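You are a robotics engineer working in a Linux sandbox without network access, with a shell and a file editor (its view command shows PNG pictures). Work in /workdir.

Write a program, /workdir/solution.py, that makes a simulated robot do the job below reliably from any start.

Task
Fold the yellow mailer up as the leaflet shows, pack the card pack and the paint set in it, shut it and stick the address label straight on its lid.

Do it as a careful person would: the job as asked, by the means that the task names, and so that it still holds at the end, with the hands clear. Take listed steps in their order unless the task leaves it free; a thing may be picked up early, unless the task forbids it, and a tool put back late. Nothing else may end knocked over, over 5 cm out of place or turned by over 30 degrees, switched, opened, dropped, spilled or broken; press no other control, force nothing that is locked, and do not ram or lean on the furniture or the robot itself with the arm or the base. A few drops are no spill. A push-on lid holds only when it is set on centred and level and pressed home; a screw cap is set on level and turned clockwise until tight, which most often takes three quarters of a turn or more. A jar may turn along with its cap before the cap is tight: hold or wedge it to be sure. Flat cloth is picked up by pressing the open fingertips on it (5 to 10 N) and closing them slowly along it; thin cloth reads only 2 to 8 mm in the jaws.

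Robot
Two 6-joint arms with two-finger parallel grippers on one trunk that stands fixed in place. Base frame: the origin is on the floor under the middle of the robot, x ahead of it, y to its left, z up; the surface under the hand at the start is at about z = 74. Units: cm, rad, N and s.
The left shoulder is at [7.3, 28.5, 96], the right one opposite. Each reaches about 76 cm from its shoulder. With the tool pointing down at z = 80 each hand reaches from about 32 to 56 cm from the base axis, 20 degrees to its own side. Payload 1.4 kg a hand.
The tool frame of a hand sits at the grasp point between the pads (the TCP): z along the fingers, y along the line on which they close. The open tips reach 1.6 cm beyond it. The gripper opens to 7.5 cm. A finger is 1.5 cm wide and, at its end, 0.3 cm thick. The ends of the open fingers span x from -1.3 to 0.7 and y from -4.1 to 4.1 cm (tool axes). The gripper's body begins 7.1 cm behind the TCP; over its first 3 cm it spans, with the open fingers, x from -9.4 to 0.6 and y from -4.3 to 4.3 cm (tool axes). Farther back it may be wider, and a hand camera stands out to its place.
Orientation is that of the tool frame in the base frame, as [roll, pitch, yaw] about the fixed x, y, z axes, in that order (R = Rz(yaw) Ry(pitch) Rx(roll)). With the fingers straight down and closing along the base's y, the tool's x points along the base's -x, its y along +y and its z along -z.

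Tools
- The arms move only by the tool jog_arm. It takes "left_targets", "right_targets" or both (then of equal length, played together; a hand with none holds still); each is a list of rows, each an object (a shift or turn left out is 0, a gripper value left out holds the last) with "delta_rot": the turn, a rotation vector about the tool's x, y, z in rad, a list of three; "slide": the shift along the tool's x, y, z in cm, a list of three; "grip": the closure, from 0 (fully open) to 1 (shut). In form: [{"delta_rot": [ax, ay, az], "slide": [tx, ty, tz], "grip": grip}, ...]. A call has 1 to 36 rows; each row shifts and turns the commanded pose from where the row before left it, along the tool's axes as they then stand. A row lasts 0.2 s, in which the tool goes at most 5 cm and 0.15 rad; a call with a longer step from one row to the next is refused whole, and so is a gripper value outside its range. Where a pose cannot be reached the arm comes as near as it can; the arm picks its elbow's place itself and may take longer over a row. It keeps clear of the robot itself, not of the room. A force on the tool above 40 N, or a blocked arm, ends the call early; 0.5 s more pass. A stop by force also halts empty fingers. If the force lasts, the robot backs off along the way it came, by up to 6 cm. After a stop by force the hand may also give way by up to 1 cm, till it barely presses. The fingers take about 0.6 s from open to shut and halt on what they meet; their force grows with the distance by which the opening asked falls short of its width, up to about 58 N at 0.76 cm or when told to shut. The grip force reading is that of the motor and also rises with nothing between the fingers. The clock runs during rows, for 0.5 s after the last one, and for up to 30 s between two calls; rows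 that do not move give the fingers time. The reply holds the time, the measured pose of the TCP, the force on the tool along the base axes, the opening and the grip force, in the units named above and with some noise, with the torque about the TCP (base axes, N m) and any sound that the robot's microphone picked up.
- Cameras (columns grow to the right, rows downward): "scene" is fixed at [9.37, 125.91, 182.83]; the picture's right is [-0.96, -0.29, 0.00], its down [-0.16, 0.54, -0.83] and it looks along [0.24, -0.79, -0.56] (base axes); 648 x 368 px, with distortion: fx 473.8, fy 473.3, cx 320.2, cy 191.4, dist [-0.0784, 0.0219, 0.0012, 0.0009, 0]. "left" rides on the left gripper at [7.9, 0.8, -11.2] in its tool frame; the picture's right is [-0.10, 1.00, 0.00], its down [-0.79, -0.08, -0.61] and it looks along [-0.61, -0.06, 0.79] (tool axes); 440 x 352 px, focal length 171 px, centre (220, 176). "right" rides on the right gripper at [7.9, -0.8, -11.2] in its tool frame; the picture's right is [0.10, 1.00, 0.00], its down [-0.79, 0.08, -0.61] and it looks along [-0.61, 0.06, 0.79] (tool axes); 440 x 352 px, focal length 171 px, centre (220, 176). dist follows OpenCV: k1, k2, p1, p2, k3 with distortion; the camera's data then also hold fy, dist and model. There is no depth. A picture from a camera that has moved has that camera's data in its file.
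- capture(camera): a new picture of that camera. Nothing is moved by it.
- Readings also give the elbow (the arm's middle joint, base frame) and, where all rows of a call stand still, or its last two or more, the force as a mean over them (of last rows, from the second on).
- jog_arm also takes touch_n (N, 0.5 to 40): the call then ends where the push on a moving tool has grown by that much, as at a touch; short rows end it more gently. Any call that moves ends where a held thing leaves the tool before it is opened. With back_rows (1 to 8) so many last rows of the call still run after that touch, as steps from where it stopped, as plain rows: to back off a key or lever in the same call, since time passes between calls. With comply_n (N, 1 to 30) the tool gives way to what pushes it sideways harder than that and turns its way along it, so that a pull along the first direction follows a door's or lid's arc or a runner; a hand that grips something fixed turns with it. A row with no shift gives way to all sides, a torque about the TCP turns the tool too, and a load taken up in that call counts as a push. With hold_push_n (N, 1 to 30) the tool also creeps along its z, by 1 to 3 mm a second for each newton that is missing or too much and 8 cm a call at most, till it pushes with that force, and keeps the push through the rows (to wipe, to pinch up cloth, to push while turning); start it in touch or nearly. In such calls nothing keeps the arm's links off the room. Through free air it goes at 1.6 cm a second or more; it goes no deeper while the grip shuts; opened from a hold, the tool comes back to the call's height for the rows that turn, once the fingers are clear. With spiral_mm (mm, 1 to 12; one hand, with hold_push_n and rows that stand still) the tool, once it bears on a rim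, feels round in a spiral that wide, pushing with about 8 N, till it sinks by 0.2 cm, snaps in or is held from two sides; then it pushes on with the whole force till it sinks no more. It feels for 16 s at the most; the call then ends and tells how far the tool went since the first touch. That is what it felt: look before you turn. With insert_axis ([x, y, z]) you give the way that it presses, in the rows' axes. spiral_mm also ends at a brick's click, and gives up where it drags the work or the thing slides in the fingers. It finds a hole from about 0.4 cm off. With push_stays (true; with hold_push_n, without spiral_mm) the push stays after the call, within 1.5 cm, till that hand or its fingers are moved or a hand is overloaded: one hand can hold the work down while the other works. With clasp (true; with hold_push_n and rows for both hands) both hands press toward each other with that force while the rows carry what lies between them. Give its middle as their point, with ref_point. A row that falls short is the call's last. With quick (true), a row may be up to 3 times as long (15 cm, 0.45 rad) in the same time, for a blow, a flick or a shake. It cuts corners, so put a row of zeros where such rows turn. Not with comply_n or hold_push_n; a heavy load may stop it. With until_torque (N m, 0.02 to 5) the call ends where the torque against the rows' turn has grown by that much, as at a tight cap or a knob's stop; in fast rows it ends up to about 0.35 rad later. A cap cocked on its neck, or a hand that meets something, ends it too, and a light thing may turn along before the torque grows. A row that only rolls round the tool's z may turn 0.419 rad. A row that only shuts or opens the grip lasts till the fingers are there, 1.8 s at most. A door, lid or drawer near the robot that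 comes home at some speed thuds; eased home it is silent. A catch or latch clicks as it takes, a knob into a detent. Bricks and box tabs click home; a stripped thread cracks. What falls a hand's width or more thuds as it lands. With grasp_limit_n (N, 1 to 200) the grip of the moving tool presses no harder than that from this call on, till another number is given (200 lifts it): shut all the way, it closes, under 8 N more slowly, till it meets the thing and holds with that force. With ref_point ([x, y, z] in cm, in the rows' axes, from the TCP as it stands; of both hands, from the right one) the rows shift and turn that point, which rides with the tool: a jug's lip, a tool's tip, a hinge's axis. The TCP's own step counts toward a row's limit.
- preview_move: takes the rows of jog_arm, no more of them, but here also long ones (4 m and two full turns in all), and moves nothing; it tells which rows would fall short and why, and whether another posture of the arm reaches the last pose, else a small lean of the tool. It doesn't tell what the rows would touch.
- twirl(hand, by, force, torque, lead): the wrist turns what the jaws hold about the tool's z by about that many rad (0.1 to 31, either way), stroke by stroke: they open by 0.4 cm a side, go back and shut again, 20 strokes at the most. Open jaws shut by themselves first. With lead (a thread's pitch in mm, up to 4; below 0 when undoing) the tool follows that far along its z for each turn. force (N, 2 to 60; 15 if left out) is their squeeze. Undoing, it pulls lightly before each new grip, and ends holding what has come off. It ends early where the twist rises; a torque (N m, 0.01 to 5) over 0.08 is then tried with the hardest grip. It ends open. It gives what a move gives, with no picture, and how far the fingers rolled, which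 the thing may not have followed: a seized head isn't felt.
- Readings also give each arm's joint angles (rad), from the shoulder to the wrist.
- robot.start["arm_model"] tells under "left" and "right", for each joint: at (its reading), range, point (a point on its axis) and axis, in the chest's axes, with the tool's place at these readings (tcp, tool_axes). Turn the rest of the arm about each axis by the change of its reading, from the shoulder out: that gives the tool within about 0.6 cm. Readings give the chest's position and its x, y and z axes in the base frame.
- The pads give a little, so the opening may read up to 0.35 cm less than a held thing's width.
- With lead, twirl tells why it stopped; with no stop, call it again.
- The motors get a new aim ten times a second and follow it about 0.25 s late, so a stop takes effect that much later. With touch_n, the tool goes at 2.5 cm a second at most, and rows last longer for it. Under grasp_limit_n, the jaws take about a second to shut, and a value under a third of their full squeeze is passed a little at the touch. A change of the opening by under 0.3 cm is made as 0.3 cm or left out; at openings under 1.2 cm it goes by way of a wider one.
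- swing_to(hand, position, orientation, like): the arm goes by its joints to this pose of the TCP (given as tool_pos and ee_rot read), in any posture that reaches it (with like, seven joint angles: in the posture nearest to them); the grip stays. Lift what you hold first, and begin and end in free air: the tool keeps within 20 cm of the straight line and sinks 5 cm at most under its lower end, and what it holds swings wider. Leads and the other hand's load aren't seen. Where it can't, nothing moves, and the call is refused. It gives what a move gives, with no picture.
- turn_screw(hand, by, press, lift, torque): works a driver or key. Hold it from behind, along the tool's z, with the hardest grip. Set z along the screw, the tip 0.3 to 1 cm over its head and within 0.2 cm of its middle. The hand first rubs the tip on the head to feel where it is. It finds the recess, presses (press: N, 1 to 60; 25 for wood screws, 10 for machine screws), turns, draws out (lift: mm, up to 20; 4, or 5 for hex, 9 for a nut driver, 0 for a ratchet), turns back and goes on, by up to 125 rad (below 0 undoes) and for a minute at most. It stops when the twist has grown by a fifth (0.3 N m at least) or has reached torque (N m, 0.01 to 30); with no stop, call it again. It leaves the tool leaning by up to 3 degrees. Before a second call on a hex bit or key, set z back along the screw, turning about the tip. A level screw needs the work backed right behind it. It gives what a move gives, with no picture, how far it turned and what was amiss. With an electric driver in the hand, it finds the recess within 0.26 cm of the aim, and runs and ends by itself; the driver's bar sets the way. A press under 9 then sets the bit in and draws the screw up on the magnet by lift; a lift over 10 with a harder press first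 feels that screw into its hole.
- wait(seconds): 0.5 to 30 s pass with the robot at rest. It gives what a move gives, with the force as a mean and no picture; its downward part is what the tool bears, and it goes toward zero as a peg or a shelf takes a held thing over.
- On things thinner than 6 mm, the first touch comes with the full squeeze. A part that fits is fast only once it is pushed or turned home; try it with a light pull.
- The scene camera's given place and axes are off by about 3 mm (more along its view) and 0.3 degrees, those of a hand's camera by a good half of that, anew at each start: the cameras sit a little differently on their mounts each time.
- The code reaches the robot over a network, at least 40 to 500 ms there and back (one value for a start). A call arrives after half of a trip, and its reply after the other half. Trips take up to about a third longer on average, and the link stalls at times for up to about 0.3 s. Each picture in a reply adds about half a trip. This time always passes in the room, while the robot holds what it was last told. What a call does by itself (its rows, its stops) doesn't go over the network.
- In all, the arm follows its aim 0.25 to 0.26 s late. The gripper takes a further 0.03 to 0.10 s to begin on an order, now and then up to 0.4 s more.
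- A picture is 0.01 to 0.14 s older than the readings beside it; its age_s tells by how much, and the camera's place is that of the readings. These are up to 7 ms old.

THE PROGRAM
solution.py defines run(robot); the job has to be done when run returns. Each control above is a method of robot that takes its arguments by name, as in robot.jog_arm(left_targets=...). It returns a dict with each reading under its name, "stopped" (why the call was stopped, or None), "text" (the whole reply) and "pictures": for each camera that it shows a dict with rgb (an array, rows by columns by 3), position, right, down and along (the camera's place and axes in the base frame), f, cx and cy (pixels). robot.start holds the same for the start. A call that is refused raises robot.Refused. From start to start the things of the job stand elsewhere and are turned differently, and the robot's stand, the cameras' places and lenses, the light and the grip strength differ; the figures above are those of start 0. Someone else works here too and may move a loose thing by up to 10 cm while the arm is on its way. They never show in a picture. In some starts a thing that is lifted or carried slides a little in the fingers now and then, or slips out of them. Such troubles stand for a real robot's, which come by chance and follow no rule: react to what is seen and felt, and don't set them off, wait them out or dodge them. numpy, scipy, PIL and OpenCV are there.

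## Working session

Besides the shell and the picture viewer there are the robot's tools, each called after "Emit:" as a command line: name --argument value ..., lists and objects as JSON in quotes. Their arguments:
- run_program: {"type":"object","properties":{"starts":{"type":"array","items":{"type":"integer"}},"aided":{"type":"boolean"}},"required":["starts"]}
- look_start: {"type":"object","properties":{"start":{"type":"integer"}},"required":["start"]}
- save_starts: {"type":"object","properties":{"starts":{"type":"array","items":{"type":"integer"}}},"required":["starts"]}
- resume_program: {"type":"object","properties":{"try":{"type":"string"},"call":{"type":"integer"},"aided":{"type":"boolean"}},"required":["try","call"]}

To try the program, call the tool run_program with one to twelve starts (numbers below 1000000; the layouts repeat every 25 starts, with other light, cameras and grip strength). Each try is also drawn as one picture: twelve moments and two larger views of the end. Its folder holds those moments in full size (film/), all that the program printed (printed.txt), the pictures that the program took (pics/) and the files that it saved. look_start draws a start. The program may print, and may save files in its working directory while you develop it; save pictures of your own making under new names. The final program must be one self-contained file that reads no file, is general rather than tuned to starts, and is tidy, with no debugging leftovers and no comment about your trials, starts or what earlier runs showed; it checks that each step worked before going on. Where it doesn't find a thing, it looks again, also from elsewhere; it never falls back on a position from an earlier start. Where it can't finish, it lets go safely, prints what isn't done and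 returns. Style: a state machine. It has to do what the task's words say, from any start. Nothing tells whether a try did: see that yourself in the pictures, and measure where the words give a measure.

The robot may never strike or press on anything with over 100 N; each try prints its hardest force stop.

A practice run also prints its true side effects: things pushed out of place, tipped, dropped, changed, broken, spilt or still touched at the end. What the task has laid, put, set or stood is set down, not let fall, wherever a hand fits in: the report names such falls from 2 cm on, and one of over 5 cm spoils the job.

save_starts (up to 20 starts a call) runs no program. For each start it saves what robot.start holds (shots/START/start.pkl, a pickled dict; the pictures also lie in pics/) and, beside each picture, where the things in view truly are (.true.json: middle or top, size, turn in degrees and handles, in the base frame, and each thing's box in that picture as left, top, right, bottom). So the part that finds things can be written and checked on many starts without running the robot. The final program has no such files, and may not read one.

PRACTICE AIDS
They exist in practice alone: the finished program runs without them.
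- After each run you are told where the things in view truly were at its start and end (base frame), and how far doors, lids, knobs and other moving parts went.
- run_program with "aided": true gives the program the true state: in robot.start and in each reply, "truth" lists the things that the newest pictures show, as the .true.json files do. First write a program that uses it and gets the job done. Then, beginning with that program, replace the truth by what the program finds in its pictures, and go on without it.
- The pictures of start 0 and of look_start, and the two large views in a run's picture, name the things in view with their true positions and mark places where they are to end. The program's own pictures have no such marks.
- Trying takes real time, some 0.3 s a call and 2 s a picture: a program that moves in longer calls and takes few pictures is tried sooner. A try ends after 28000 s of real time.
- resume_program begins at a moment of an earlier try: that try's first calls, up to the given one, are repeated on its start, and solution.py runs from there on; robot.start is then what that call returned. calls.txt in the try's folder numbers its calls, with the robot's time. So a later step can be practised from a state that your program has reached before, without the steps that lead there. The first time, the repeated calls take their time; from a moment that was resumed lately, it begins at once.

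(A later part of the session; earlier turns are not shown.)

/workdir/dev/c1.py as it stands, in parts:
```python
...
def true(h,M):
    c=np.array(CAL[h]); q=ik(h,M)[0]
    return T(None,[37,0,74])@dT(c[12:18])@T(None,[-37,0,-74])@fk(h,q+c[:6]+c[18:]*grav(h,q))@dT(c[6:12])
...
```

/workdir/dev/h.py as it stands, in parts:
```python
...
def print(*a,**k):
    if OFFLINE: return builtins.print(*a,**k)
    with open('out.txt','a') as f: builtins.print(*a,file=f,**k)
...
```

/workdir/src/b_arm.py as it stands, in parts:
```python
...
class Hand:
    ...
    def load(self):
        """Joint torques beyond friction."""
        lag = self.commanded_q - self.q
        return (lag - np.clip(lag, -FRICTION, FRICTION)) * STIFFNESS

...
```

```bash
cd /workdir; cat src/d_fold.py; cat dev/h.py dev/hj.py dev/x3.py
```

```text
# ---------------------------------------------------------------- working flaps

# A way to do something: the hand, its (pose, opening, mailer) at key moments, its settings, its cost.
Way = namedtuple('Way', 'hand keys settings cost')
WIDTH = {name: ((outline - crease[:2]) @ away[:2]).max() for name, (_, crease, away, outline) in PANELS.items()}
INSET = 1.0
KEPT = 0.56     # the share of a bend that stays in a crease


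def on_flap(along, out, slant, facing):
    """Tool pose in a flap's frame, the flap between the fingers, which slant along its crease."""
    z = -Y * cosd(slant) - X * sind(slant)
    return pose(aim(z, facing * np.cross(Z, z)), (along, out, 0))


def back_off(M, by):
    return M @ pose(None, (0, 0, -by))


def span(begin, end, step):
    return np.linspace(begin, end, int(abs(end - begin) / step) + 2)


def unfold(mailer, story):
    """The states that a list of changes (flap angles, or 'place') leads through."""
    for change in story:
        mailer = mailer.but({name: change[name] for name in change if name != 'place'}, change.get('place'))
        yield mailer


def between(a, b, t):
    return Mailer(blend(a.place, b.place, t), {name: a.angles[name] * (1 - t) + b.angles[name] * t for name in NAMES})


class Folder(Arms):
    """The ways of getting hold of a flap and bending it."""

    def choose(self, ways, touching, what, **context):
        """The way with the most room for its cost; room beyond 2 cm counts for little."""
        best, best_score = None, -np.inf
        for way in sorted(ways, key=lambda way: way.cost):
            room = 6.0
            for M, opening, mailer in way.keys:
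                room = min(room, self.ease(way.hand, M, opening, mailer=mailer, touching=touching, **context))
                score = min(room, 1.6 + 0.2 * room) - way.cost
                if room < 0 or score <= best_score:
                    break
            else:
                best, best_score = way, score
        if best is None:
            raise Trouble('no room to ' + what)
        return best

    def park(self, hand):
        goal = pose(aim(vec(0.15, -0.25 * hand.side, -1), vec(-1, 0.8 * hand.side, 0)), (31, 30 * hand.side, 95))
        if distance(hand.target.pose, goal)[0] > 1:
            self.travel(hand, goal)

    def company(self, hand):
        """The other arm as an obstacle, if it has to stay where it is."""
        other = self.other(hand)
        return self.balls(other) if other.busy else False

    def arrive(self, way, opening):
        """Bring a hand to the first pose of a way and look at the mailer from there."""
        other = self.other(way.hand)
        if not other.busy:
            self.park(other)
        self.travel(way.hand, way.keys[0][0], opening)
        before = self.mailer.place
        self.look(way.hand)
        shift, angle = distance(before, self.mailer.place)
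        if shift > 2 or angle > 0.12:
            raise Trouble('the mailer has moved')

    # -- raising a flap from the table

    def flip_pose(self, name, settings, lean, opening):
        """Open jaws astride a flat flap, turned about the tip that stands just inside its crease."""
        along, slant, facing = settings
        frame = self.mailer.flap(name, 0)
        R = frame[:3, :3] @ turn(X, lean) @ turn(Y, slant) @ aim(-Z, facing * X)
        pivot = apply(frame, (along, -INSET, CARD / 2 + 0.4 * abs(sind(slant))))
        return tip_at(R, pivot, facing * opening / 2)

    def plan_flip(self, name, hands, alongs):
        rest, parent = self.mailer.angles[name], PANELS[name][0]
        reach = WIDTH[name] * cosd(rest) + INSET
        ways = []
        for hand, along, slant, facing, lean in product(hands, alongs, (0, 12, -12, 25, -25), (1, -1), (52, 45, 38, 31)):
            settings = along, slant, facing
            start = self.flip_pose(name, settings, 0, OPEN)
            keys = [(shifted(start, 4 * Z), OPEN, self.mailer), (start, OPEN, self.mailer),
                    (self.flip_pose(name, settings, lean, reach), reach, self.mailer.but({name: lean}))]
            ways.append(Way(hand, keys, (settings, lean), abs(slant) / 40 + (52 - lean) / 25))
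        return self.choose(ways, ['table', name, parent, PANELS[parent][0]], 'raise a flap', partner=self.company(hands[0]))

    def flip(self, name, way):
        """Pin the card with one finger, catch the flap's free edge with the other and tip the hand over."""
        hand, (settings, lean) = way.hand, way.settings
        rest = self.mailer.angles[name]
        reach = WIDTH[name] * cosd(rest) + INSET
        self.arrive(way, OPEN)

        def at(angle, opening, press=16):
            return pressing(self.flip_pose(name, settings, angle, opening), opening, -press * Z, settings[2] * opening / 2)

        tilt = -2.7
        self.move(hand, shifted(at(tilt, OPEN).pose, 0.7 * Z))
        self.settle(hand)
        self.move(hand, at(tilt, OPEN, 0), at(tilt, OPEN), speed=0.7)
        self.move(hand, at(tilt, reach), at(tilt, reach)._replace(opening=reach - 1.2), grasp_limit_n=12)
        held = hand.opening
        self.play({hand: [at(angle, held)._replace(opening=0) for angle in np.r_[tilt, tilt, span(tilt, lean, 3)]]})
        hand.target = hand.target._replace(opening=hand.opening)
        self.move(hand, at(lean, OPEN, 2), Target(back_off(at(lean - 10, OPEN).pose, 5)), speed=1.5)
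        self.mailer = self.mailer.but({name: 0.7 * rest + 0.4 * lean})

    # -- pinching a flap and leading it

    def lift_for_pinch(self, name):
        """How much steeper than a low flap the fingers have to stand to stay off the table."""
        slope = np.degrees(np.arccos(self.mailer.flap(name)[2, 2]))
        return np.clip(52 - slope, 0, 26)

    def plan_pinch(self, name, hands, stories, grasps):
        """A hold on a flap from which a hand can lead it through one of the stories, the earlier the better."""
        lift = self.lift_for_pinch(name)
        opening = max(3.0, 2 * WIDTH[name] * sind(lift) + 1.4)
        begin = self.mailer.but({name: self.mailer.angles[name] + lift})
        ways = []
        for rank, story in enumerate(stories):
            states = list(unfold(begin, story))
            states += [between(a, b, 0.5) for a, b in zip([begin] + states, states)]
            frames = [state.flap(name) for state in [begin] + states]
            for hand, (along, out, slant), facing in product(hands, grasps, (1, -1)):
                grasp = on_flap(along, out, slant, facing)
                keys = [(back_off(frames[0] @ grasp, 6), opening, self.mailer), (frames[0] @ grasp, opening, self.mailer)]
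                keys += [(frame @ grasp, CARD, state) for frame, state in zip(frames[1:], states)]
                ways.append(Way(hand, keys, (grasp, story), 0.3 * rank + abs(slant - grasps[0][2]) / 100))
        return self.choose(ways, ['table', name], 'pinch a flap', partner=self.company(hands[0]))

    def pinch(self, name, way):
        hand, grasp = way.hand, way.settings[0]
        opening = way.keys[0][1]
        self.arrive(way, opening)
        begin = self.mailer.but({name: self.mailer.angles[name] + self.lift_for_pinch(name)})
        goal = begin.flap(name) @ grasp
        self.move(hand, back_off(goal, 4.5), goal, speed=1.5)
        self.move(hand, Target(goal, 0), Target(goal, 0), grasp_limit_n=35)
        if not 0.12 < hand.opening < 0.7:
            raise Trouble('the flap is not between the fingers')
        self.mailer, hand.busy = begin, (name, grasp)

    def lead(self, hand, story, press=4):
        """Take the pinched flap through a story while its crease is kept down on the table."""
        name, grasp = hand.busy
        targets = []
        for state in unfold(self.mailer, story):
            count = max(distance(self.mailer.flap(name), state.flap(name))[1] / 0.07,
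                        distance(self.mailer.flap(name), state.flap(name))[0] / 1.5)
            for t in span(0, 1, 1 / (count + 0.1))[1:]:
                frame = between(self.mailer, state, t).flap(name)
                M, force = frame @ grasp, -press * Z
                foot = apply(frame, (grasp[0, 3], 0, 0))
                targets.append(Target(M, 0, np.r_[force, np.cross((foot - M[:3, 3]) / 100, force)]))
            self.mailer = state
        self.move(hand, *targets)

    def let_go(self, hand):
        M, hand.busy = hand.target.pose, None
        self.move(hand, Target(M, 0), Target(M, 3), Target(M, 3), back_off(M, 6))

    def crease(self, name, way, dwell=0):
        """Bend a flap as far as the way allows, ease it back to where it will rest and let go."""
        story = way.settings[1]
        self.pinch(name, way)
        self.lead(way.hand, story)
        if dwell:
            self.wait(dwell)
        self.lead(way.hand, [{key: KEPT * angle for key, angle in story[-1].items()}])
        self.let_go(way.hand)

    # -- holding the mailer down

    def hold_down(self, hand, spots, beside, force=12):
        """Press a spot of the mailer on the table, out of the way that the other hand will work in."""
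        balls = [self.balls(beside.hand, M, opening) for M, opening, _ in beside.keys]
        partner = np.vstack([b[0] for b in balls]), np.concatenate([b[1] for b in balls])
        ways = []
        for spot, ahead, inward, roll in product(spots, (0, 0.25, 0.5), (0, 0.25, 0.5), (-60, -30, 0, 30, 60)):
            M = tip_at(aim(vec(ahead, -inward * hand.side, -1), turn(Z, roll) @ -X), apply(self.mailer.place, (*spot, CARD)))
            keys = [(shifted(M, 5 * Z), 1.5, self.mailer), (M, 1.5, self.mailer)]
            ways.append(Way(hand, keys, spot, np.hypot(ahead, inward)))
        way = self.choose(ways, ['table', 'base', 'back'], 'hold the mailer down', partner=partner)
        self.arrive(way, 1.5)
        M = tip_at(way.keys[1][0][:3, :3], apply(self.mailer.place, (*way.settings, CARD)))
        self.move(hand, M, pressing(M, 1.5, -force * Z), speed=1.2)
        hand.busy = True

    def lift_off(self, hand):
        M, hand.busy = hand.target.pose, None
        self.move(hand, M, shifted(M, 6 * Z))

    # -- rolling a side wall over

    def cup(self, side, settings, outer, bent, opening, lean):
        """Jaws over a side wall: the upper fingertip lies on the inner wall, 4.3 cm from the rim."""
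        along, slant, facing = settings
        mailer = self.mailer.but({('outer', side): outer, ('rim', side): bent / 2, ('inner', side): bent / 2})
        flat = mailer.flap(('outer', side), 0)[:3, :3]
        R = flat @ turn(X, -lean) @ turn(Y, -slant * side) @ aim(-Z, facing * X)
        touch = apply(mailer.flap(('inner', side)), (along * side, 4.3, -CARD / 2))
        return tip_at(R, touch, facing * opening / 2), opening, mailer

    def roll(self, hand, side):
        """Stand the outer wall up, fold the inner wall down over the ears and squeeze it home."""
        rest = self.mailer.angles['rim', side] + self.mailer.angles['inner', side]
        outer = self.mailer.angles['outer', side]
        stages = [(outer, rest - 12, 3.0, 45), (outer + 12, max(rest, 75), 4, 47), (45, 90, 5.2, 50), (68, 88, 5.2, 30),
                  (90, 88, 5.2, 8), (90, 115, 4.9, 0), (90, 140, 3.8, 0), (90, 162, 2.4, 0)]
        ways = []
        for settings in product((0, 1), (0, 10, 20, 30), (1, -1)):
            keys = [self.cup(side, settings, *stage) for stage in stages]
            keys.insert(0, (shifted(back_off(keys[0][0], 2), 3 * Z), 3.0, self.mailer))
            ways.append(Way(hand, keys, settings, settings[1] / 50 + settings[0] / 5))
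        touching = ['table', 'base'] + [(part, side) for part in ('outer', 'rim', 'inner', 'front ear', 'back ear')]
        way = self.choose(ways, touching, 'roll a side wall', partner=self.company(hand))
        self.arrive(way, 3.0)
        for a, b in zip(stages[:1] + stages, stages):
            self.move(hand, *[Target(*self.cup(side, way.settings, *(vec(*a) * (1 - t) + vec(*b) * t))[:2])
                              for t in span(0, 1, 0.2)[1:]], grasp_limit_n=40)
        M = self.cup(side, way.settings, 90, 180, 1.0, 0)[0]
        self.move(hand, Target(M, 0), Target(M, 0), Target(M, 0))
        self.move(hand, Target(M, 4), back_off(M, 8))


# ======================= dev harness
import builtins, os, pickle, sys, types
np.set_printoptions(precision=2, suppress=True, linewidth=170)
CAL={1: [-0.00926, -0.00993, 0.01169, -0.03934, -0.02908, 0.07549, -0.00068, 0.00033, -0.00071, 0.08975, 0.12275, -0.22972, 0.0025, -0.01045, 0.00102, -0.48844, 0.34111, 0.36686, 0.0, 0.00123, -0.00084, 0.00912, 0.01441, 0.0054], -1: [-0.00312, -0.00151, 0.01235, 0.01452, -0.00227, -0.01853, -0.00055, -0.00209, -0.00033, 0.10462, 0.05762, 0.2576, -0.00373, -0.02199, 0.00616, 0.95048, 0.142, 0.32079, 0.0, 0.00088, -0.00039, 0.00841, 0.0115, 0.00685]}
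OFFLINE='/runs/' not in os.getcwd()
START=0 if OFFLINE else int(os.getcwd().split('start')[-1]); VAR=START//25
def print(*a,**k):
    if OFFLINE: return builtins.print(*a,**k)
    with open('out.txt','a') as f: builtins.print(*a,file=f,**k)
TN={'front wall':'front','back wall':'back','lid':'lid','tuck flap':'tuck'}
for _s,_w in((1,'right'),(-1,'left')):
    for _a,_b in(('front ear','front ear'),('back ear','back ear'),('lid wing','wing'),('outer wall','outer'),('wall top','rim'),('inner wall','inner')): TN[_w+' '+_a]=(_b,_s)
def short(n): return n[:2] if isinstance(n,str) else 'LR'[n[1]>0]+''.join(w[0] for w in n[0].split())
def show_angles(A): return ' '.join('%s=%.0f'%(short(n),v) for n,v in A.items() if abs(v)>1.4)
class Spy:
    "counts calls, keeps the newest truth, logs"
    def __init__(s,robot,n=0):
        s.robot=robot; s.n=n; s.start=robot.start; s.Refused=robot.Refused; s.truth={}; s.job=None; s.fresh={}; s.time=0; s.note(robot.start)
    def note(s,r):
        s.last=r; s.time=r.get('time',s.time); s.fresh={t['name']:t for t in r.get('truth',[])}; s.truth.update(s.fresh)
    def __getattr__(s,name):
        f=getattr(s.robot,name)
        def g(**k):
            r=f(**k); s.n+=1; s.note(r); return r
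        return g
    def angles(s,fresh=False): return {TN[n[14:]]:t['now'] for n,t in (s.fresh if fresh else s.truth).items() if 'now' in t and n[14:] in TN}
    def mailer(s):
        t=s.truth['yellow mailer']; m=Mailer(flat_pose(*t['centre'][:2],t['yaw']),s.angles())
        P=[(TN[n[14:]],u['centre']) for n,u in s.fresh.items() if 'now' in u]
        if len(P)>3 and t['tilt']<2:
            c=lambda n:np.r_[(PANELS[n][3].min(0)+PANELS[n][3].max(0))/2,.15]
            L=np.array([apply(inv(m.place)@m.frames[NAMES.index(n)],c(n)) for n,_ in P])[:,:2]; W=np.array([p for _,p in P])[:,:2]
            L=L-L.mean(0); W=W-W.mean(0); yaw=np.degrees(np.arctan2((L[:,0]*W[:,1]-L[:,1]*W[:,0]).sum(),(L*W).sum()))
            m=m.but(place=flat_pose(*t['centre'][:2],t['yaw']+np.clip(wrap(yaw-t['yaw']),-.5,.5)))
        return m
_play=Arms.play
VERBOSE=True
def _logged(self,paths,**o):
    stop=_play(self,paths,**o); sp=self.robot; r=sp.last
    if VERBOSE or stop:
        B=self.mailer.place if self.mailer else np.eye(4); out='#%d %.0fs'%(sp.n,sp.time)
        for h in paths:
            M=h.pose; W=paths[h][-1].pose
            out+=' %s %s miss %s %.1f° F %s o%.2f'%(h.name[0],apply(inv(B)@M,(0,0,TIP)).round(1),(B[:3,:3].T@(apply(M,(0,0,TIP))-apply(W,(0,0,TIP)))).round(2),np.degrees(distance(M,W)[1]),(B[:3,:3].T@r[h.name+'_wrist_force']).round(),h.opening)
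        extra=[l for l in r['text'].split('\n') if not l.startswith(('left','right','chest','time','truth','stopped')) or 'short' in l]
        A=sp.angles(True); old=getattr(self,'_shown',{}); ch={n:v for n,v in A.items() if abs(v-old.get(n,0))>1.5}; self._shown={**old,**ch}
        out+=' '+' '.join('%s=%.0f'%(short(n),v) for n,v in ch.items())
        t=sp.fresh.get('yellow mailer')
        if t:
            D=inv(B)@flat_pose(*t['centre'][:2],t['yaw'],t['centre'][2]-.15)
            if np.linalg.norm(D[:3,3])>.25 or abs(yaw_of(D))>1.1 or t['tilt']>1: out+=' |box %.1f %.1f %.1f %.0f° t%.0f'%(*D[:3,3],yaw_of(D),t['tilt'])
        print(' '.join(out.split()),stop or '',*extra)
    return stop
Arms.play=_logged
def _register():
    m=types.ModuleType('sol'); sys.modules['sol']=m
    for k,v in list(globals().items()):
        if isinstance(v,type) and v.__module__ in(__name__,'sol'): v.__module__='sol'; setattr(m,k,v)
def checkpoint(job,tag=''):
    if OFFLINE: return
    _register(); sp=job.robot; job.robot=None; pickle.dump((job,sp.truth),open('ck_%d.pkl'%sp.n,'wb')); job.robot=sp
    print('== CK %d %s t=%.0f'%(sp.n,tag,sp.time),show_angles(sp.angles()))
def restore(robot,run,n):
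    _register(); job,tr=pickle.load(open('/workdir/runs/%s/ck_%d.pkl'%(run,n),'rb')); job.robot=Spy(robot,n); job.robot.truth={**tr,**job.robot.truth}; return job

class Job(Folder):
    def look(self,hand=None,*a,**k):
        sp=self.robot
        if OFFLINE: return
        cam=hand.name if hand else 'scene'
        r=sp.capture(camera=cam)
        self.mailer=sp.mailer()
        save_shot(self,cam,r)
def save_shot(job,cam,r):
    sp=job.robot
    pickle.dump(dict(cam=cam,pic=r['pictures'][cam],truth=dict(sp.truth),fresh=list(sp.fresh),hands={s:(h.q,h.opening,h.load,h.read) for s,h in job.hands.items()}),open('shot_%03d.pkl'%sp.n,'wb'))
def fresh_job(robot):
    job=Job(Spy(robot)); sp=job.robot
    for s,h in job.hands.items(): h.errors=np.array(CAL[s]); h.rebase()
    if OFFLINE: sp.truth.update(TRUTH)
    job.mailer=sp.mailer(); T=sp.truth
    L=flat_pose(*T['address label']['centre'][:2],T['address label']['yaw'])
    job.obstacles['feeder']=block(L@pose(None,(0,2.6,0)),(12,14.4,7.5))
    a,b=T['card pack'],T['paint set']
    job.obstacles['goods']=block(flat_pose(*((vec(*a['centre'])+b['centre'])/2)[:2],a['yaw']-3.5),(13,21,2.9))
    return job
def run(robot):
    try: main(robot)
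    except Trouble as e: print('TROUBLE',e)

_choose=Folder.choose
def _ch(self,ways,touching,what,**c):
    try: w=_choose(self,ways,touching,what,**c)
    except Trouble:
        R=[([self.ease(w.hand,M,o,mailer=m,touching=touching,**c) for M,o,m in w.keys],i) for i,w in enumerate(ways)]
        e,i=max(R,key=lambda r:min(r[0])); print('  best',np.array(e).round(1),desc(ways[i].settings)); raise
    print(' >',what,w.hand.name,desc(w.settings),'ease',np.array([self.ease(w.hand,M,o,mailer=m,touching=touching,**c) for M,o,m in w.keys]).round(1)); return w
def desc(s):
    if isinstance(s,np.ndarray) and s.shape==(4,4): return 'at %.1f %.1f slant %.0f f%d'%(s[0,3],s[1,3],np.degrees(np.arctan2(-s[0,2],-s[1,2])),np.sign(np.cross(Z,s[:3,2])@s[:3,0]))
    if isinstance(s,dict): return ' '.join('%s=%.0f'%(short(n),v) for n,v in s.items() if n!='place')
    if isinstance(s,(tuple,list)): return '('+', '.join(desc(x) for x in s)+')'
    return str(s)
Folder.choose=_ch
def raise_flap(job,name,hands,alongs):
    for _ in range(4):
        if np.degrees(np.arccos(job.mailer.flap(name)[2,2]))>=23: return
        h=job.flip(name,hands,alongs); job.look(h); print(' =>',show_angles(job.mailer.angles))
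        if OFFLINE: job.mailer=job.mailer.but({name:job.mailer.angles[name]+8})
def done(job,h,tag):
    job.look(h); print(' =>',tag,show_angles(job.mailer.angles)); checkpoint(job,tag)
SL=(0,15,-15,30,-30)
def s_front(job,L,R):
    raise_flap(job,'front',[R,L],[-4.5,4.5])
    place=flat_pose(38.5,1.2,-90)
    w=job.plan_pinch('front',[R,L],[[{'front':85},{'place':place},{'front':a}] for a in (145,140,135,130,125)],[(a,4.4,s) for s in SL for a in (-4.5,4.5)])
    job.crease('front',w,10); done(job,w.hand,'front')
def s_inner(job,h,s):
    n=('inner',s); raise_flap(job,n,[h],[0,2.5*s])
    w=job.plan_pinch(n,[h],[[{n:a/2,('rim',s):a/2}] for a in (135,128,120,112)],[(a,4.3,sl) for sl in SL for a in (0,2.5*s)])
    job.crease(n,w); done(job,h,'inner')
def s_bear(job,h,s):
    n=('back ear',s); raise_flap(job,n,[h],[.6*s])
    w=job.plan_pinch(n,[h],[[{n:a}] for a in (145,140,135,130,125)],[(.3*s,3.9,sl) for sl in SL])
    job.crease(n,w,5); done(job,h,'back ear')
def s_fear(job,h,s):
    n=('front ear',s)
    w=job.plan_pinch(n,[h],[[{n:a/2},{n:a}] for a in (152,146,140,130)],[(s*.9,3.9,s*sl) for sl in (90,75,60)])
    job.hold_down(job.other(h),[(-s*6,4),(-s*6,9),(-s*3,9)],w)
    job.crease(n,w); job.lift_off(job.other(h)); done(job,h,'front ear')
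def s_back(job,L,R):
    n=('back ear',-1)
    w=job.plan_pinch(n,[L],[[{n:a,'back':45},{'back':90}] for a in (80,70)],[(a,3.9,sl) for sl in (40,35,30,25,20) for a in (.6,1.2)])
    job.pinch(n,w); job.lead(L,w.settings[1]); job.lead(L,[{}],press=10); done(job,L,'back')
def s_roll(job,h,s):
    job.roll(h,s); done(job,h,'roll')
STEPS=[s_front,lambda j,L,R:s_inner(j,R,1),lambda j,L,R:s_bear(j,R,1),lambda j,L,R:s_bear(j,L,-1),lambda j,L,R:s_fear(j,L,-1),lambda j,L,R:s_fear(j,R,1),s_back,lambda j,L,R:s_roll(j,R,1)]
FROM=None
def main(robot):
    job=restore(robot,*FROM[:2]) if FROM else fresh_job(robot); L,R=job.hands[1],job.hands[-1]
    for f in STEPS[FROM[2] if FROM else 0:]: f(job,L,R)
```

View /workdir/start0/pics/000_scene.png

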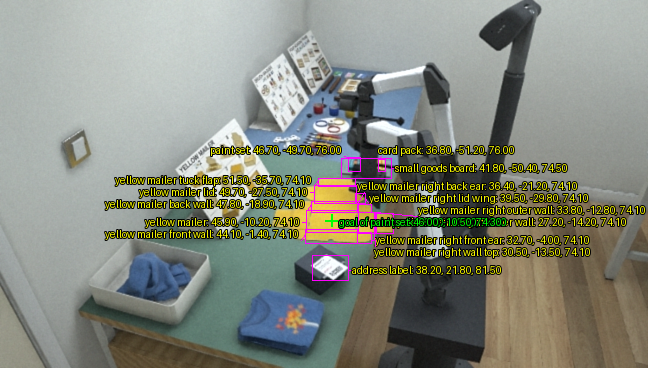

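```bash
cd /workdir; ls v | head -80; ls runs | tail -30; cat dev/t2.py; cat dev/off.py dev/offrun.py dev/mk; cat dev/lay.py; python3 dev/lay.py 2>&1 | head -40
```

```text
a.png
all0.png
all1.png
all2.png
b.png
left.png
m.png
right.png
scene.png
006_start1
006_start26
007_start1
008_start1
009_start1
010_start1
011_start1
012_start1
012_start101
012_start126
012_start26
012_start51
012_start76
013_start1
014_start1
015_start1
016_start1
016_start26
016_start51
017_start1
018_start1
019_start1
020_start1
021_start1
022_start1
022_start26
022_start51
022_start76
023_start1
023_start26
from off import *
g=load('src/a_geo.py','src/b_arm.py','src/d_fold.py'); globals().update(g)
A=Folder(Fake(g)); L,R=A.hands[1],A.hands[-1]
def sc(f,touch):
    try: w=f()
    except Trouble: return None,-1
    return w,min(A.ease(w.hand,M,o,mailer=m,touching=touch,partner=False) for M,o,m in w.keys)
SL=(0,15,-15,30,-30,42,-42)
for x in (37,42):
 for y in (-12,0,8):
  for yaw in (-60,-75,-90,-105,-120):
    P=flat_pose(x,y,yaw); out='%d %3d %4d '%(x,y,yaw)
    A.mailer=Mailer(P); w,e=sc(lambda:A.plan_flip('front',[R,L],[-5,5]),['table','front','base']); out+='| flip %s '%(w and '%s %2d %.1f'%(w.hand.name[0],w.settings[1],e))
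    for rest in (25,33):
        A.mailer=Mailer(P,{'front':rest}); w,e=sc(lambda:A.plan_pinch('front',[R,L],[[{'front':90}]],[(a,4.4,s) for s in SL for a in (-6,6)]),['table','front']); out+='| pinch %s '%(w and '%s %.1f'%(w.hand.name[0],e))
    A.mailer=Mailer(P,{'front':55}); w,e=sc(lambda:A.plan_pinch('front',[R,L],[[{'front':a}] for a in (145,140,135,130,125)],[(a,4.4,s) for s in SL for a in (-6,6)]),['table','front']); out+='| over %s '%(w and '%s %d %.1f'%(w.hand.name[0],w.settings[1][-1]['front'],e))
    for h,s in((R,1),(L,-1)):
        n=('back ear',s); A.mailer=Mailer(P,{'front':75}); w,e=sc(lambda:A.plan_flip(n,[h],[.6*s]),['table',n,'back','base']); out+='| be %s '%(w and '%2d %.1f'%(w.settings[1],e))
        A.mailer=Mailer(P,{'front':75,n:25}); w,e=sc(lambda:A.plan_pinch(n,[h],[[{n:a}] for a in (145,140,135,130,125)],[(.3*s,3.9,sl) for sl in SL]),['table',n]); out+='%s '%(w and '%d %.1f'%(w.settings[1][-1][n],e))
    A.mailer=Mailer(P,{'front':75,n:76,('front ear',-1):80}); w,e=sc(lambda:A.plan_pinch(n,[L],[[{n:a,'back':45},{'back':90}] for a in (80,70,90)],[(a,3.9,sl) for sl in (40,35,30,25,20) for a in (.6,1.2)]),['table',n]); out+='| back %s '%(w and '%.1f'%e)
    print(out.replace('None','   --   '))
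import sys,os,pickle,json
os.environ['OPENBLAS_NUM_THREADS']='1'
def load(*files):
    g={'__name__':'solmod'}; exec(compile(''.join(open('/workdir/'+f).read() for f in files),'sol','exec'),g); return g
class Refused(Exception): pass
class Fake:
    Refused=Refused
    def __init__(s,g,st=1):
        s.g=g; s.start={k:v for k,v in pickle.load(open(f'/workdir/shots/{st}/start.pkl','rb')).items()}; s.r=dict(s.start); s.r['stopped']=None; s.r['text']=''; s.r.pop('truth',None)
    def jog_arm(s,**k):
        g=s.g; Ro=g['Rotation']; r=s.r=dict(s.r); n=0
        for h in('left','right'):
            M=g['pose'](Ro.from_euler('xyz',r[h+'_ee_rot']).as_matrix(),r[h+'_tool_pos'])
            for row in k.get(h+'_targets',[]):
                M=M@g['twist'](row['delta_rot']+row['slide']); r[h+'_opening']=7.5*(1-row['grip']); n=max(n,len(k[h+'_targets']))
            r[h+'_ee_rot']=Ro.from_matrix(M[:3,:3]).as_euler('xyz'); r[h+'_tool_pos']=M[:3,3]
        r['time']+=.2*n+.8; return r
    def wait(s,seconds): s.r['time']+=seconds; return s.r
def truth(s):
    T={}
    for c in ['scene','left','right']:
        for t in json.load(open(f'/workdir/shots/{s}/pics/000_{c}.true.json'))['things']: T[t['name']]=t
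    return T
from off import *
import time
g=load(*sys.argv[1:]); st=int(os.environ.get('ST',1)); g['TRUTH']=truth(st); g['VAR']=int(os.environ.get('VAR',0)); t=time.time(); g['run'](Fake(g,st)); print('cpu',time.time()-t)
#!/bin/bash
cd /workdir; cat src/a_geo.py src/b_arm.py src/d_fold.py dev/h.py dev/hj.py "$@" > solution.py; python3 -c "import ast;ast.parse(open('solution.py').read())"
from rect import *
import sys
ims=[]
for s in range(25):
    p=start(s)['pictures']['scene']; B=T(rot(Z,-90),[0,0,74]); ext=(-55,65,10,90); k=3.2
    im=rect(p,B,s=k,z=0,ext=ext)
    for x in range(20,90,20): cv2.line(im,(0,int((90-x)*k)),(1000,int((90-x)*k)),(255,255,255)); cv2.putText(im,str(x),(0,int((90-x)*k)),0,.35,(255,0,0))
    for y in (-30,0,30): cv2.line(im,(int((y+55)*k),0),(int((y+55)*k),1000),(255,255,255))
    cv2.putText(im,str(s),(30,20),0,.7,(255,0,0),2)
    ims.append(im)
cv2.imwrite('/workdir/v/m.png',np.vstack([np.hstack(ims[i:i+5]) for i in range(0,25,5)])[:,:,::-1])
```

View /workdir/v/m.png

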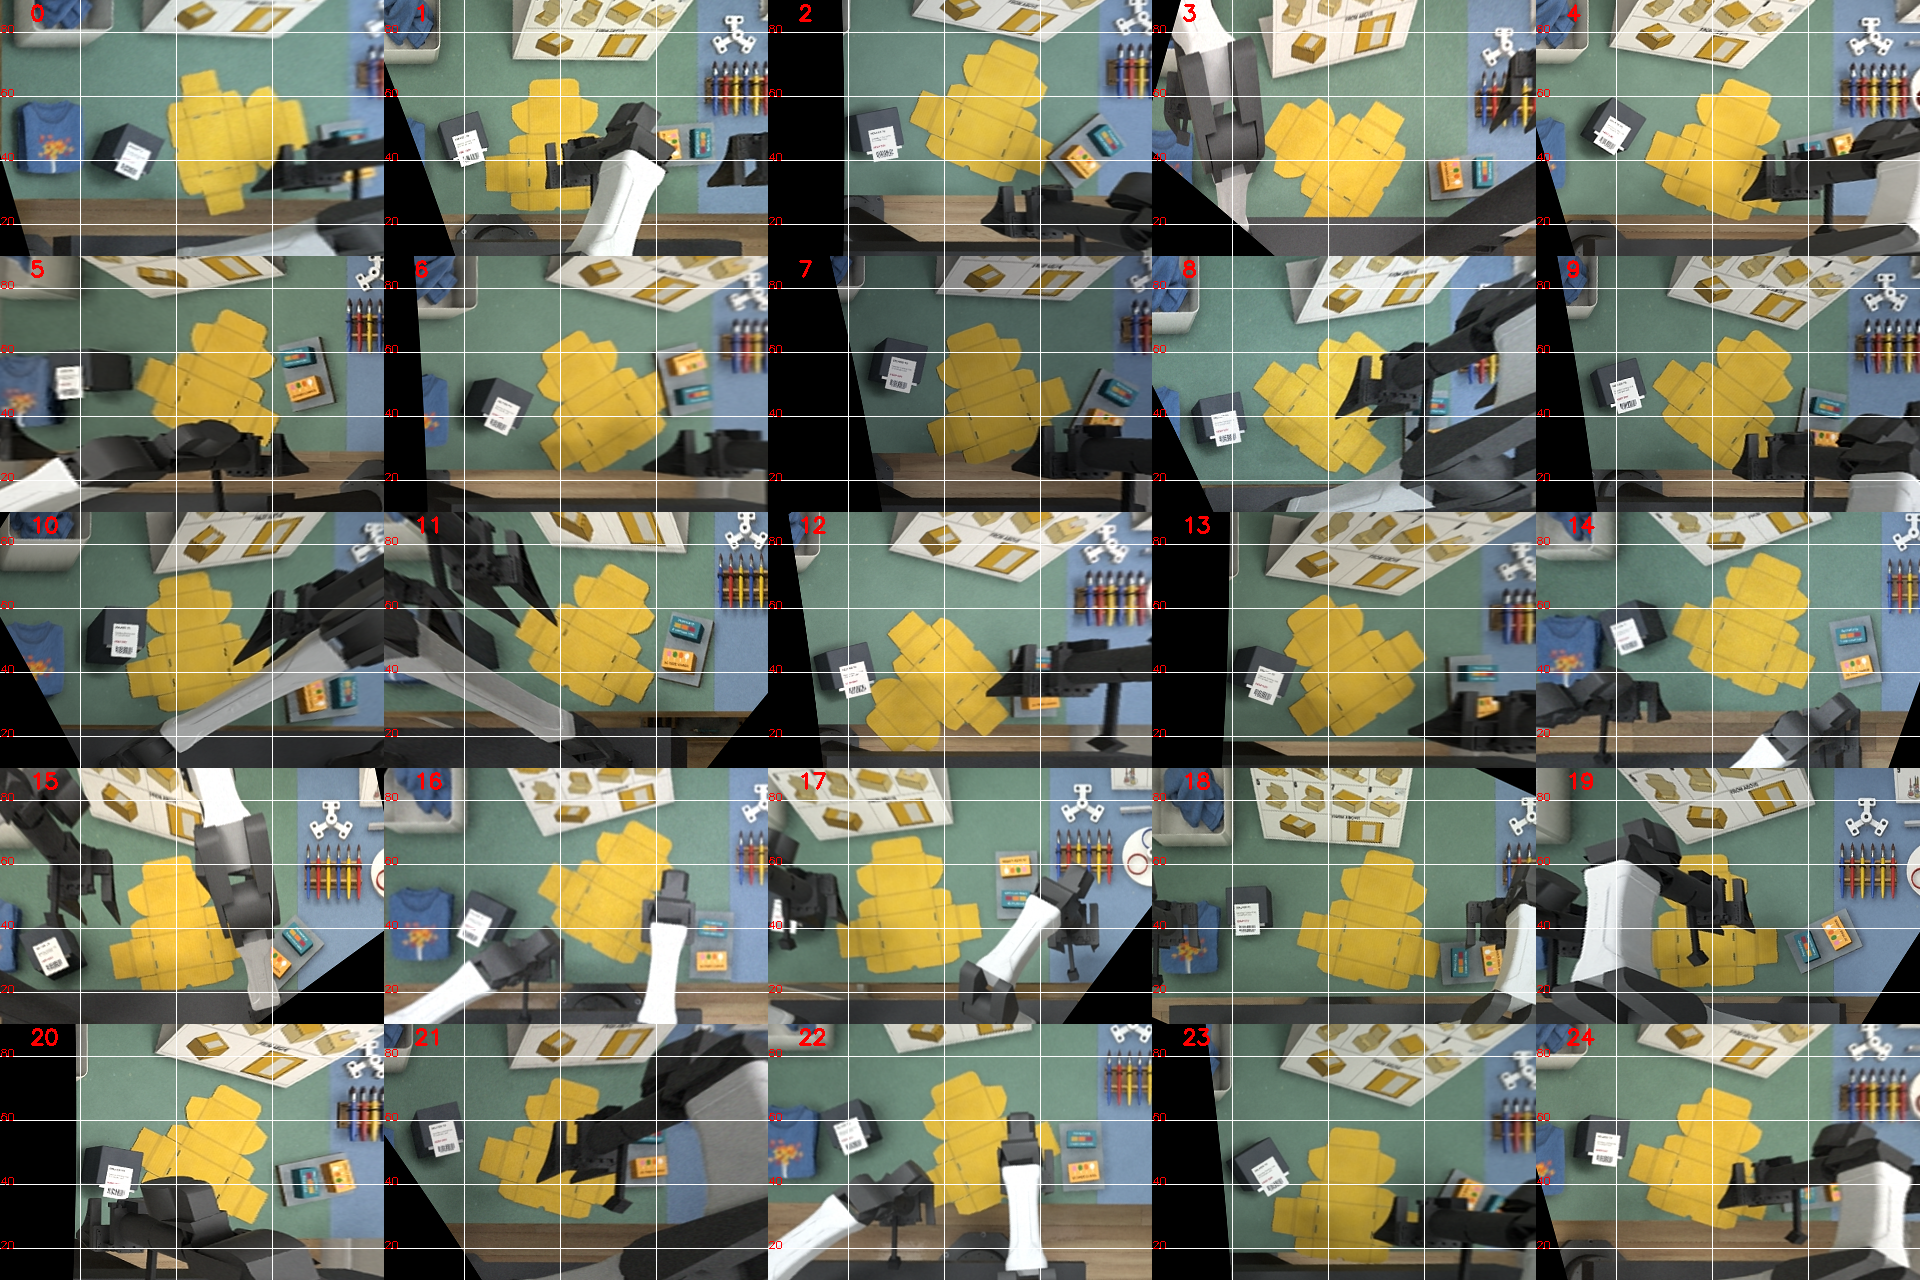

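```bash
cd /workdir; python3 -c "
import json
T=json.load(open('shots/1/pics/000_scene.true.json'))
print({k:v for k,v in T.items() if k!='things'})
for t in T['things']: print(t)
" | cut -c1-420 | head -14; ls runs/023_start1; cat runs/023_start1/out.txt | tail -30
```

```text
{'time_s': 0.0}
{'name': 'yellow mailer', 'centre': [36.7, 1.4, 74.1], 'size': [18.6, 11.8, 0.3], 'yaw': -88.0, 'tilt': 0, 'foot_top_z': [74.0, 74.3], 'box': [311, 200, 369, 257]}
{'name': 'card pack', 'centre': [44.5, -31.8, 76.0], 'size': [9.0, 5.6, 1.8], 'yaw': -172.0, 'tilt': 0, 'foot_top_z': [75.1, 76.9], 'box': [334, 120, 364, 136]}
{'name': 'yellow mailer inside', 'top': [37.1, 1.4, 74.3], 'size': [14.2, 9.1], 'yaw': -88.0}
{'name': 'paint set', 'centre': [45.1, -41.8, 76.0], 'size': [8.8, 5.0, 1.8], 'yaw': -179.0, 'tilt': 0, 'foot_top_z': [75.1, 76.9], 'box': [342, 101, 369, 119]}
{'name': 'address label', 'centre': [42.7, 30.3, 81.5], 'size': [7.0, 9.0, 0.0], 'yaw': -73.0, 'tilt': 0, 'foot_top_z': [81.4, 81.6], 'box': [260, 288, 301, 320]}
{'name': 'yellow mailer left front ear', 'centre': [27.6, 12.8, 74.1], 'handles': [[27.9, 14.9, 74.1]], 'moves': 'turns', 'axis': [1.0, 0.03, 0.0], 'pivot': [27.5, 10.2, 74.1], 'now': -0.0, 'shut_open': [90.0, 0.0], 'box': [349, 257, 373, 280]}
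{'name': 'yellow mailer left outer wall', 'centre': [36.4, 13.8, 74.1], 'moves': 'turns', 'axis': [1.0, 0.03, 0.0], 'pivot': [36.5, 10.8, 74.1], 'now': -0.0, 'shut_open': [90.0, 0.0], 'box': [303, 245, 352, 278]}
{'name': 'yellow mailer left wall top', 'centre': [36.3, 17.2, 74.1], 'moves': 'turns', 'axis': [1.0, 0.03, 0.0], 'pivot': [36.3, 16.9, 74.1], 'now': 0.0, 'shut_open': [90.0, 0.0], 'box': [304, 265, 344, 280]}
{'name': 'yellow mailer front wall', 'centre': [27.8, 1.2, 74.1], 'moves': 'turns', 'axis': [-0.03, 1.0, 0.0], 'pivot': [30.8, 1.3, 74.1], 'now': 0.0, 'shut_open': [90.0, 0.0], 'box': [352, 202, 388, 263]}
{'name': 'yellow mailer left inner wall', 'centre': [36.2, 20.5, 74.1], 'handles': [[36.1, 22.8, 74.1]], 'moves': 'turns', 'axis': [1.0, 0.03, 0.0], 'pivot': [36.3, 17.5, 74.1], 'now': 0.0, 'shut_open': [90.0, 0.0], 'box': [298, 267, 344, 301]}
{'name': 'yellow mailer left back ear', 'centre': [45.2, 13.3, 74.1], 'handles': [[44.8, 15.3, 74.1]], 'moves': 'turns', 'axis': [1.0, 0.03, 0.0], 'pivot': [45.5, 10.7, 74.1], 'now': 0.0, 'shut_open': [90.0, 0.0], 'box': [289, 238, 310, 261]}
{'name': 'yellow mailer back wall', 'centre': [45.7, 1.7, 74.1], 'moves': 'turns', 'axis': [0.03, -1.0, 0.0], 'pivot': [42.6, 1.6, 74.1], 'now': -0.0, 'shut_open': [90.0, 0.0], 'box': [291, 187, 323, 244]}
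{'name': 'yellow mailer right inner wall', 'centre': [37.2, -17.7, 74.1], 'handles': [[37.3, -19.9, 74.1]], 'moves': 'turns', 'axis': [-1.0, -0.03, 0.0], 'pivot': [37.2, -14.7, 74.1], 'now': 0.0, 'shut_open': [90.0, 0.0]}
calls.txt
film
film.png
out.txt
pics
printed.txt
shot_003.pkl
shot_010.pkl
shot_013.pkl
solution.py
3 8 5 [-0.87 0.37|0.56 -0.00 o7.48 g0.0 a0.0][-0.30 0.27|-0.04 0.03 o6.31 g5.2 a0.4][-0.38 0.30|-0.15 0.70 o6.29 g3.7 a6.4][-0.28 0.35|-1.43 1.23 o4.96 g0.0 a0.1] 0.2
2 8 5 [-0.92 0.25|0.52 -0.01 o7.48 g0.0 a0.2][-0.97 0.27|-0.09 0.01 o6.92 g5.0 a0.3][-1.00 0.30|-0.13 0.62 o6.92 g4.2 a5.8][-0.78 0.31|-1.43 1.23 o5.47 g0.1 a0.1] 0.2
4.5 8 5 [-0.74 0.45|0.69 -0.01 o7.48 g0.0 a0.2][-0.05 0.26|0.03 -0.01 o6.13 g3.5 a0.1][0.21 0.28|-1.10 0.67 o4.75 g0.1 a0.0][0.20 0.29|-1.19 1.23 o4.75 g0.0 a0.0] 0.2
3 4 5 [-0.94 0.37|0.49 -0.01 o7.48 g0.0 a0.2][0.17 0.28|-0.02 0.07 o5.85 g3.1 a1.0][0.39 0.33|-0.16 0.77 o5.50 g3.6 a7.5][0.61 0.37|-1.32 1.17 o4.19 g0.1 a0.0] 0.1
4.5 4 5 [-0.78 0.47|0.64 -0.02 o7.48 g0.0 a0.1][0.19 0.27|-0.08 -0.01 o5.78 g3.9 a0.0][0.17 0.33|-1.53 0.68 o4.35 g0.0 a0.0][0.18 0.34|-1.59 1.18 o4.35 g0.0 a0.0] 0.2
3 8 3 [-0.79 0.35|0.64 0.00 o7.48 g0.0 a0.2][-0.36 0.27|-0.04 -0.00 o6.37 g7.2 a0.2][-0.44 0.30|-0.13 0.67 o6.36 g5.8 a6.3][-0.42 0.33|-0.26 1.46 o6.31 g4.2 a13.7] 0.0
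4.5 8 3 [-1.00 0.56|0.42 0.02 o7.48 g0.0 a0.0][-0.07 0.29|-0.02 0.01 o6.09 g6.3 a0.0][-0.14 0.28|-0.12 0.77 o6.08 g4.8 a7.3][-0.19 0.32|-0.30 1.51 o6.05 g3.4 a13.9] 0.0
3 14 5 [-0.92 0.27|0.48 -0.02 o7.45 g0.1 a0.0][-1.02 0.23|0.00 0.00 o7.06 g8.0 a0.3][-1.11 0.26|-0.13 0.61 o7.03 g7.1 a6.0][-1.12 0.29|-0.26 1.39 o6.99 g5.4 a13.3] 0.1
4.5 14 5 [-0.89 0.39|0.49 -0.02 o7.43 g0.1 a0.1][-0.39 0.25|0.17 -0.04 o6.61 g3.9 a0.1][-0.42 0.27|-0.18 0.69 o6.29 g7.2 a6.0][-0.27 0.32|-1.35 1.25 o5.05 g0.0 a0.1] 0.2
3 14 10 [-0.98 0.34|0.41 -0.00 o7.43 g0.1 a0.2][-0.79 0.26|-0.04 -0.02 o6.80 g11.1 a0.2][-0.93 0.30|-0.19 0.64 o6.79 g10.6 a6.2][-0.93 0.34|-0.31 1.48 o6.76 g8.5 a13.9] 0.0
4.5 14 10 [-0.81 0.47|0.55 0.00 o7.41 g0.0 a0.0][-0.30 0.25|-0.04 -0.02 o6.31 g10.9 a0.2][-0.45 0.28|-0.22 0.75 o6.29 g10.4 a7.3][-0.45 0.31|-0.34 1.51 o6.27 g8.3 a14.4] 0.1
6 8 5 [-0.85 0.76|0.55 0.01 o7.48 g0.0 a0.1][0.58 0.33|0.42 -0.01 o5.89 g0.0 a0.1][0.87 0.27|-0.79 0.67 o4.40 g0.0 a0.0][0.84 0.31|-0.89 1.23 o4.40 g0.0 a0.0] 0.1
6 14 10 [-0.70 0.57|0.65 -0.02 o7.42 g0.1 a0.1][0.23 0.26|0.10 -0.01 o5.92 g2.0 a0.1][0.17 0.28|-0.17 0.85 o5.73 g11.0 a8.0][0.16 0.34|-0.28 1.57 o5.73 g11.4 a14.8] 0.1
3 8 10 [-0.98 0.32|0.41 -0.03 o7.43 g0.0 a0.1][-0.47 0.27|-0.03 0.01 o6.48 g5.9 a0.2][0.19 0.32|-0.10 0.73 o5.77 g6.2 a6.0][0.34 0.34|-0.67 1.31 o5.12 g0.0 a0.0] 0.1
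3 20 15 [-0.89 0.26|0.49 -0.03 o7.43 g0.0 a0.1][-0.92 0.25|0.03 -0.01 o6.99 g13.6 a0.4][-1.06 0.26|-0.14 0.56 o6.97 g12.7 a5.7][-1.02 0.30|-0.22 1.41 o6.93 g10.7 a13.5] 0.2
3 8 5 [-0.80 0.27|0.60 -0.02 o7.45 g0.0 a0.2][-0.78 0.25|-0.12 0.03 o6.71 g5.5 a0.5][-0.84 0.29|-0.20 0.69 o6.69 g4.1 a6.5][-0.74 0.36|-1.51 1.30 o5.35 g0.0 a0.1] 0.2
```

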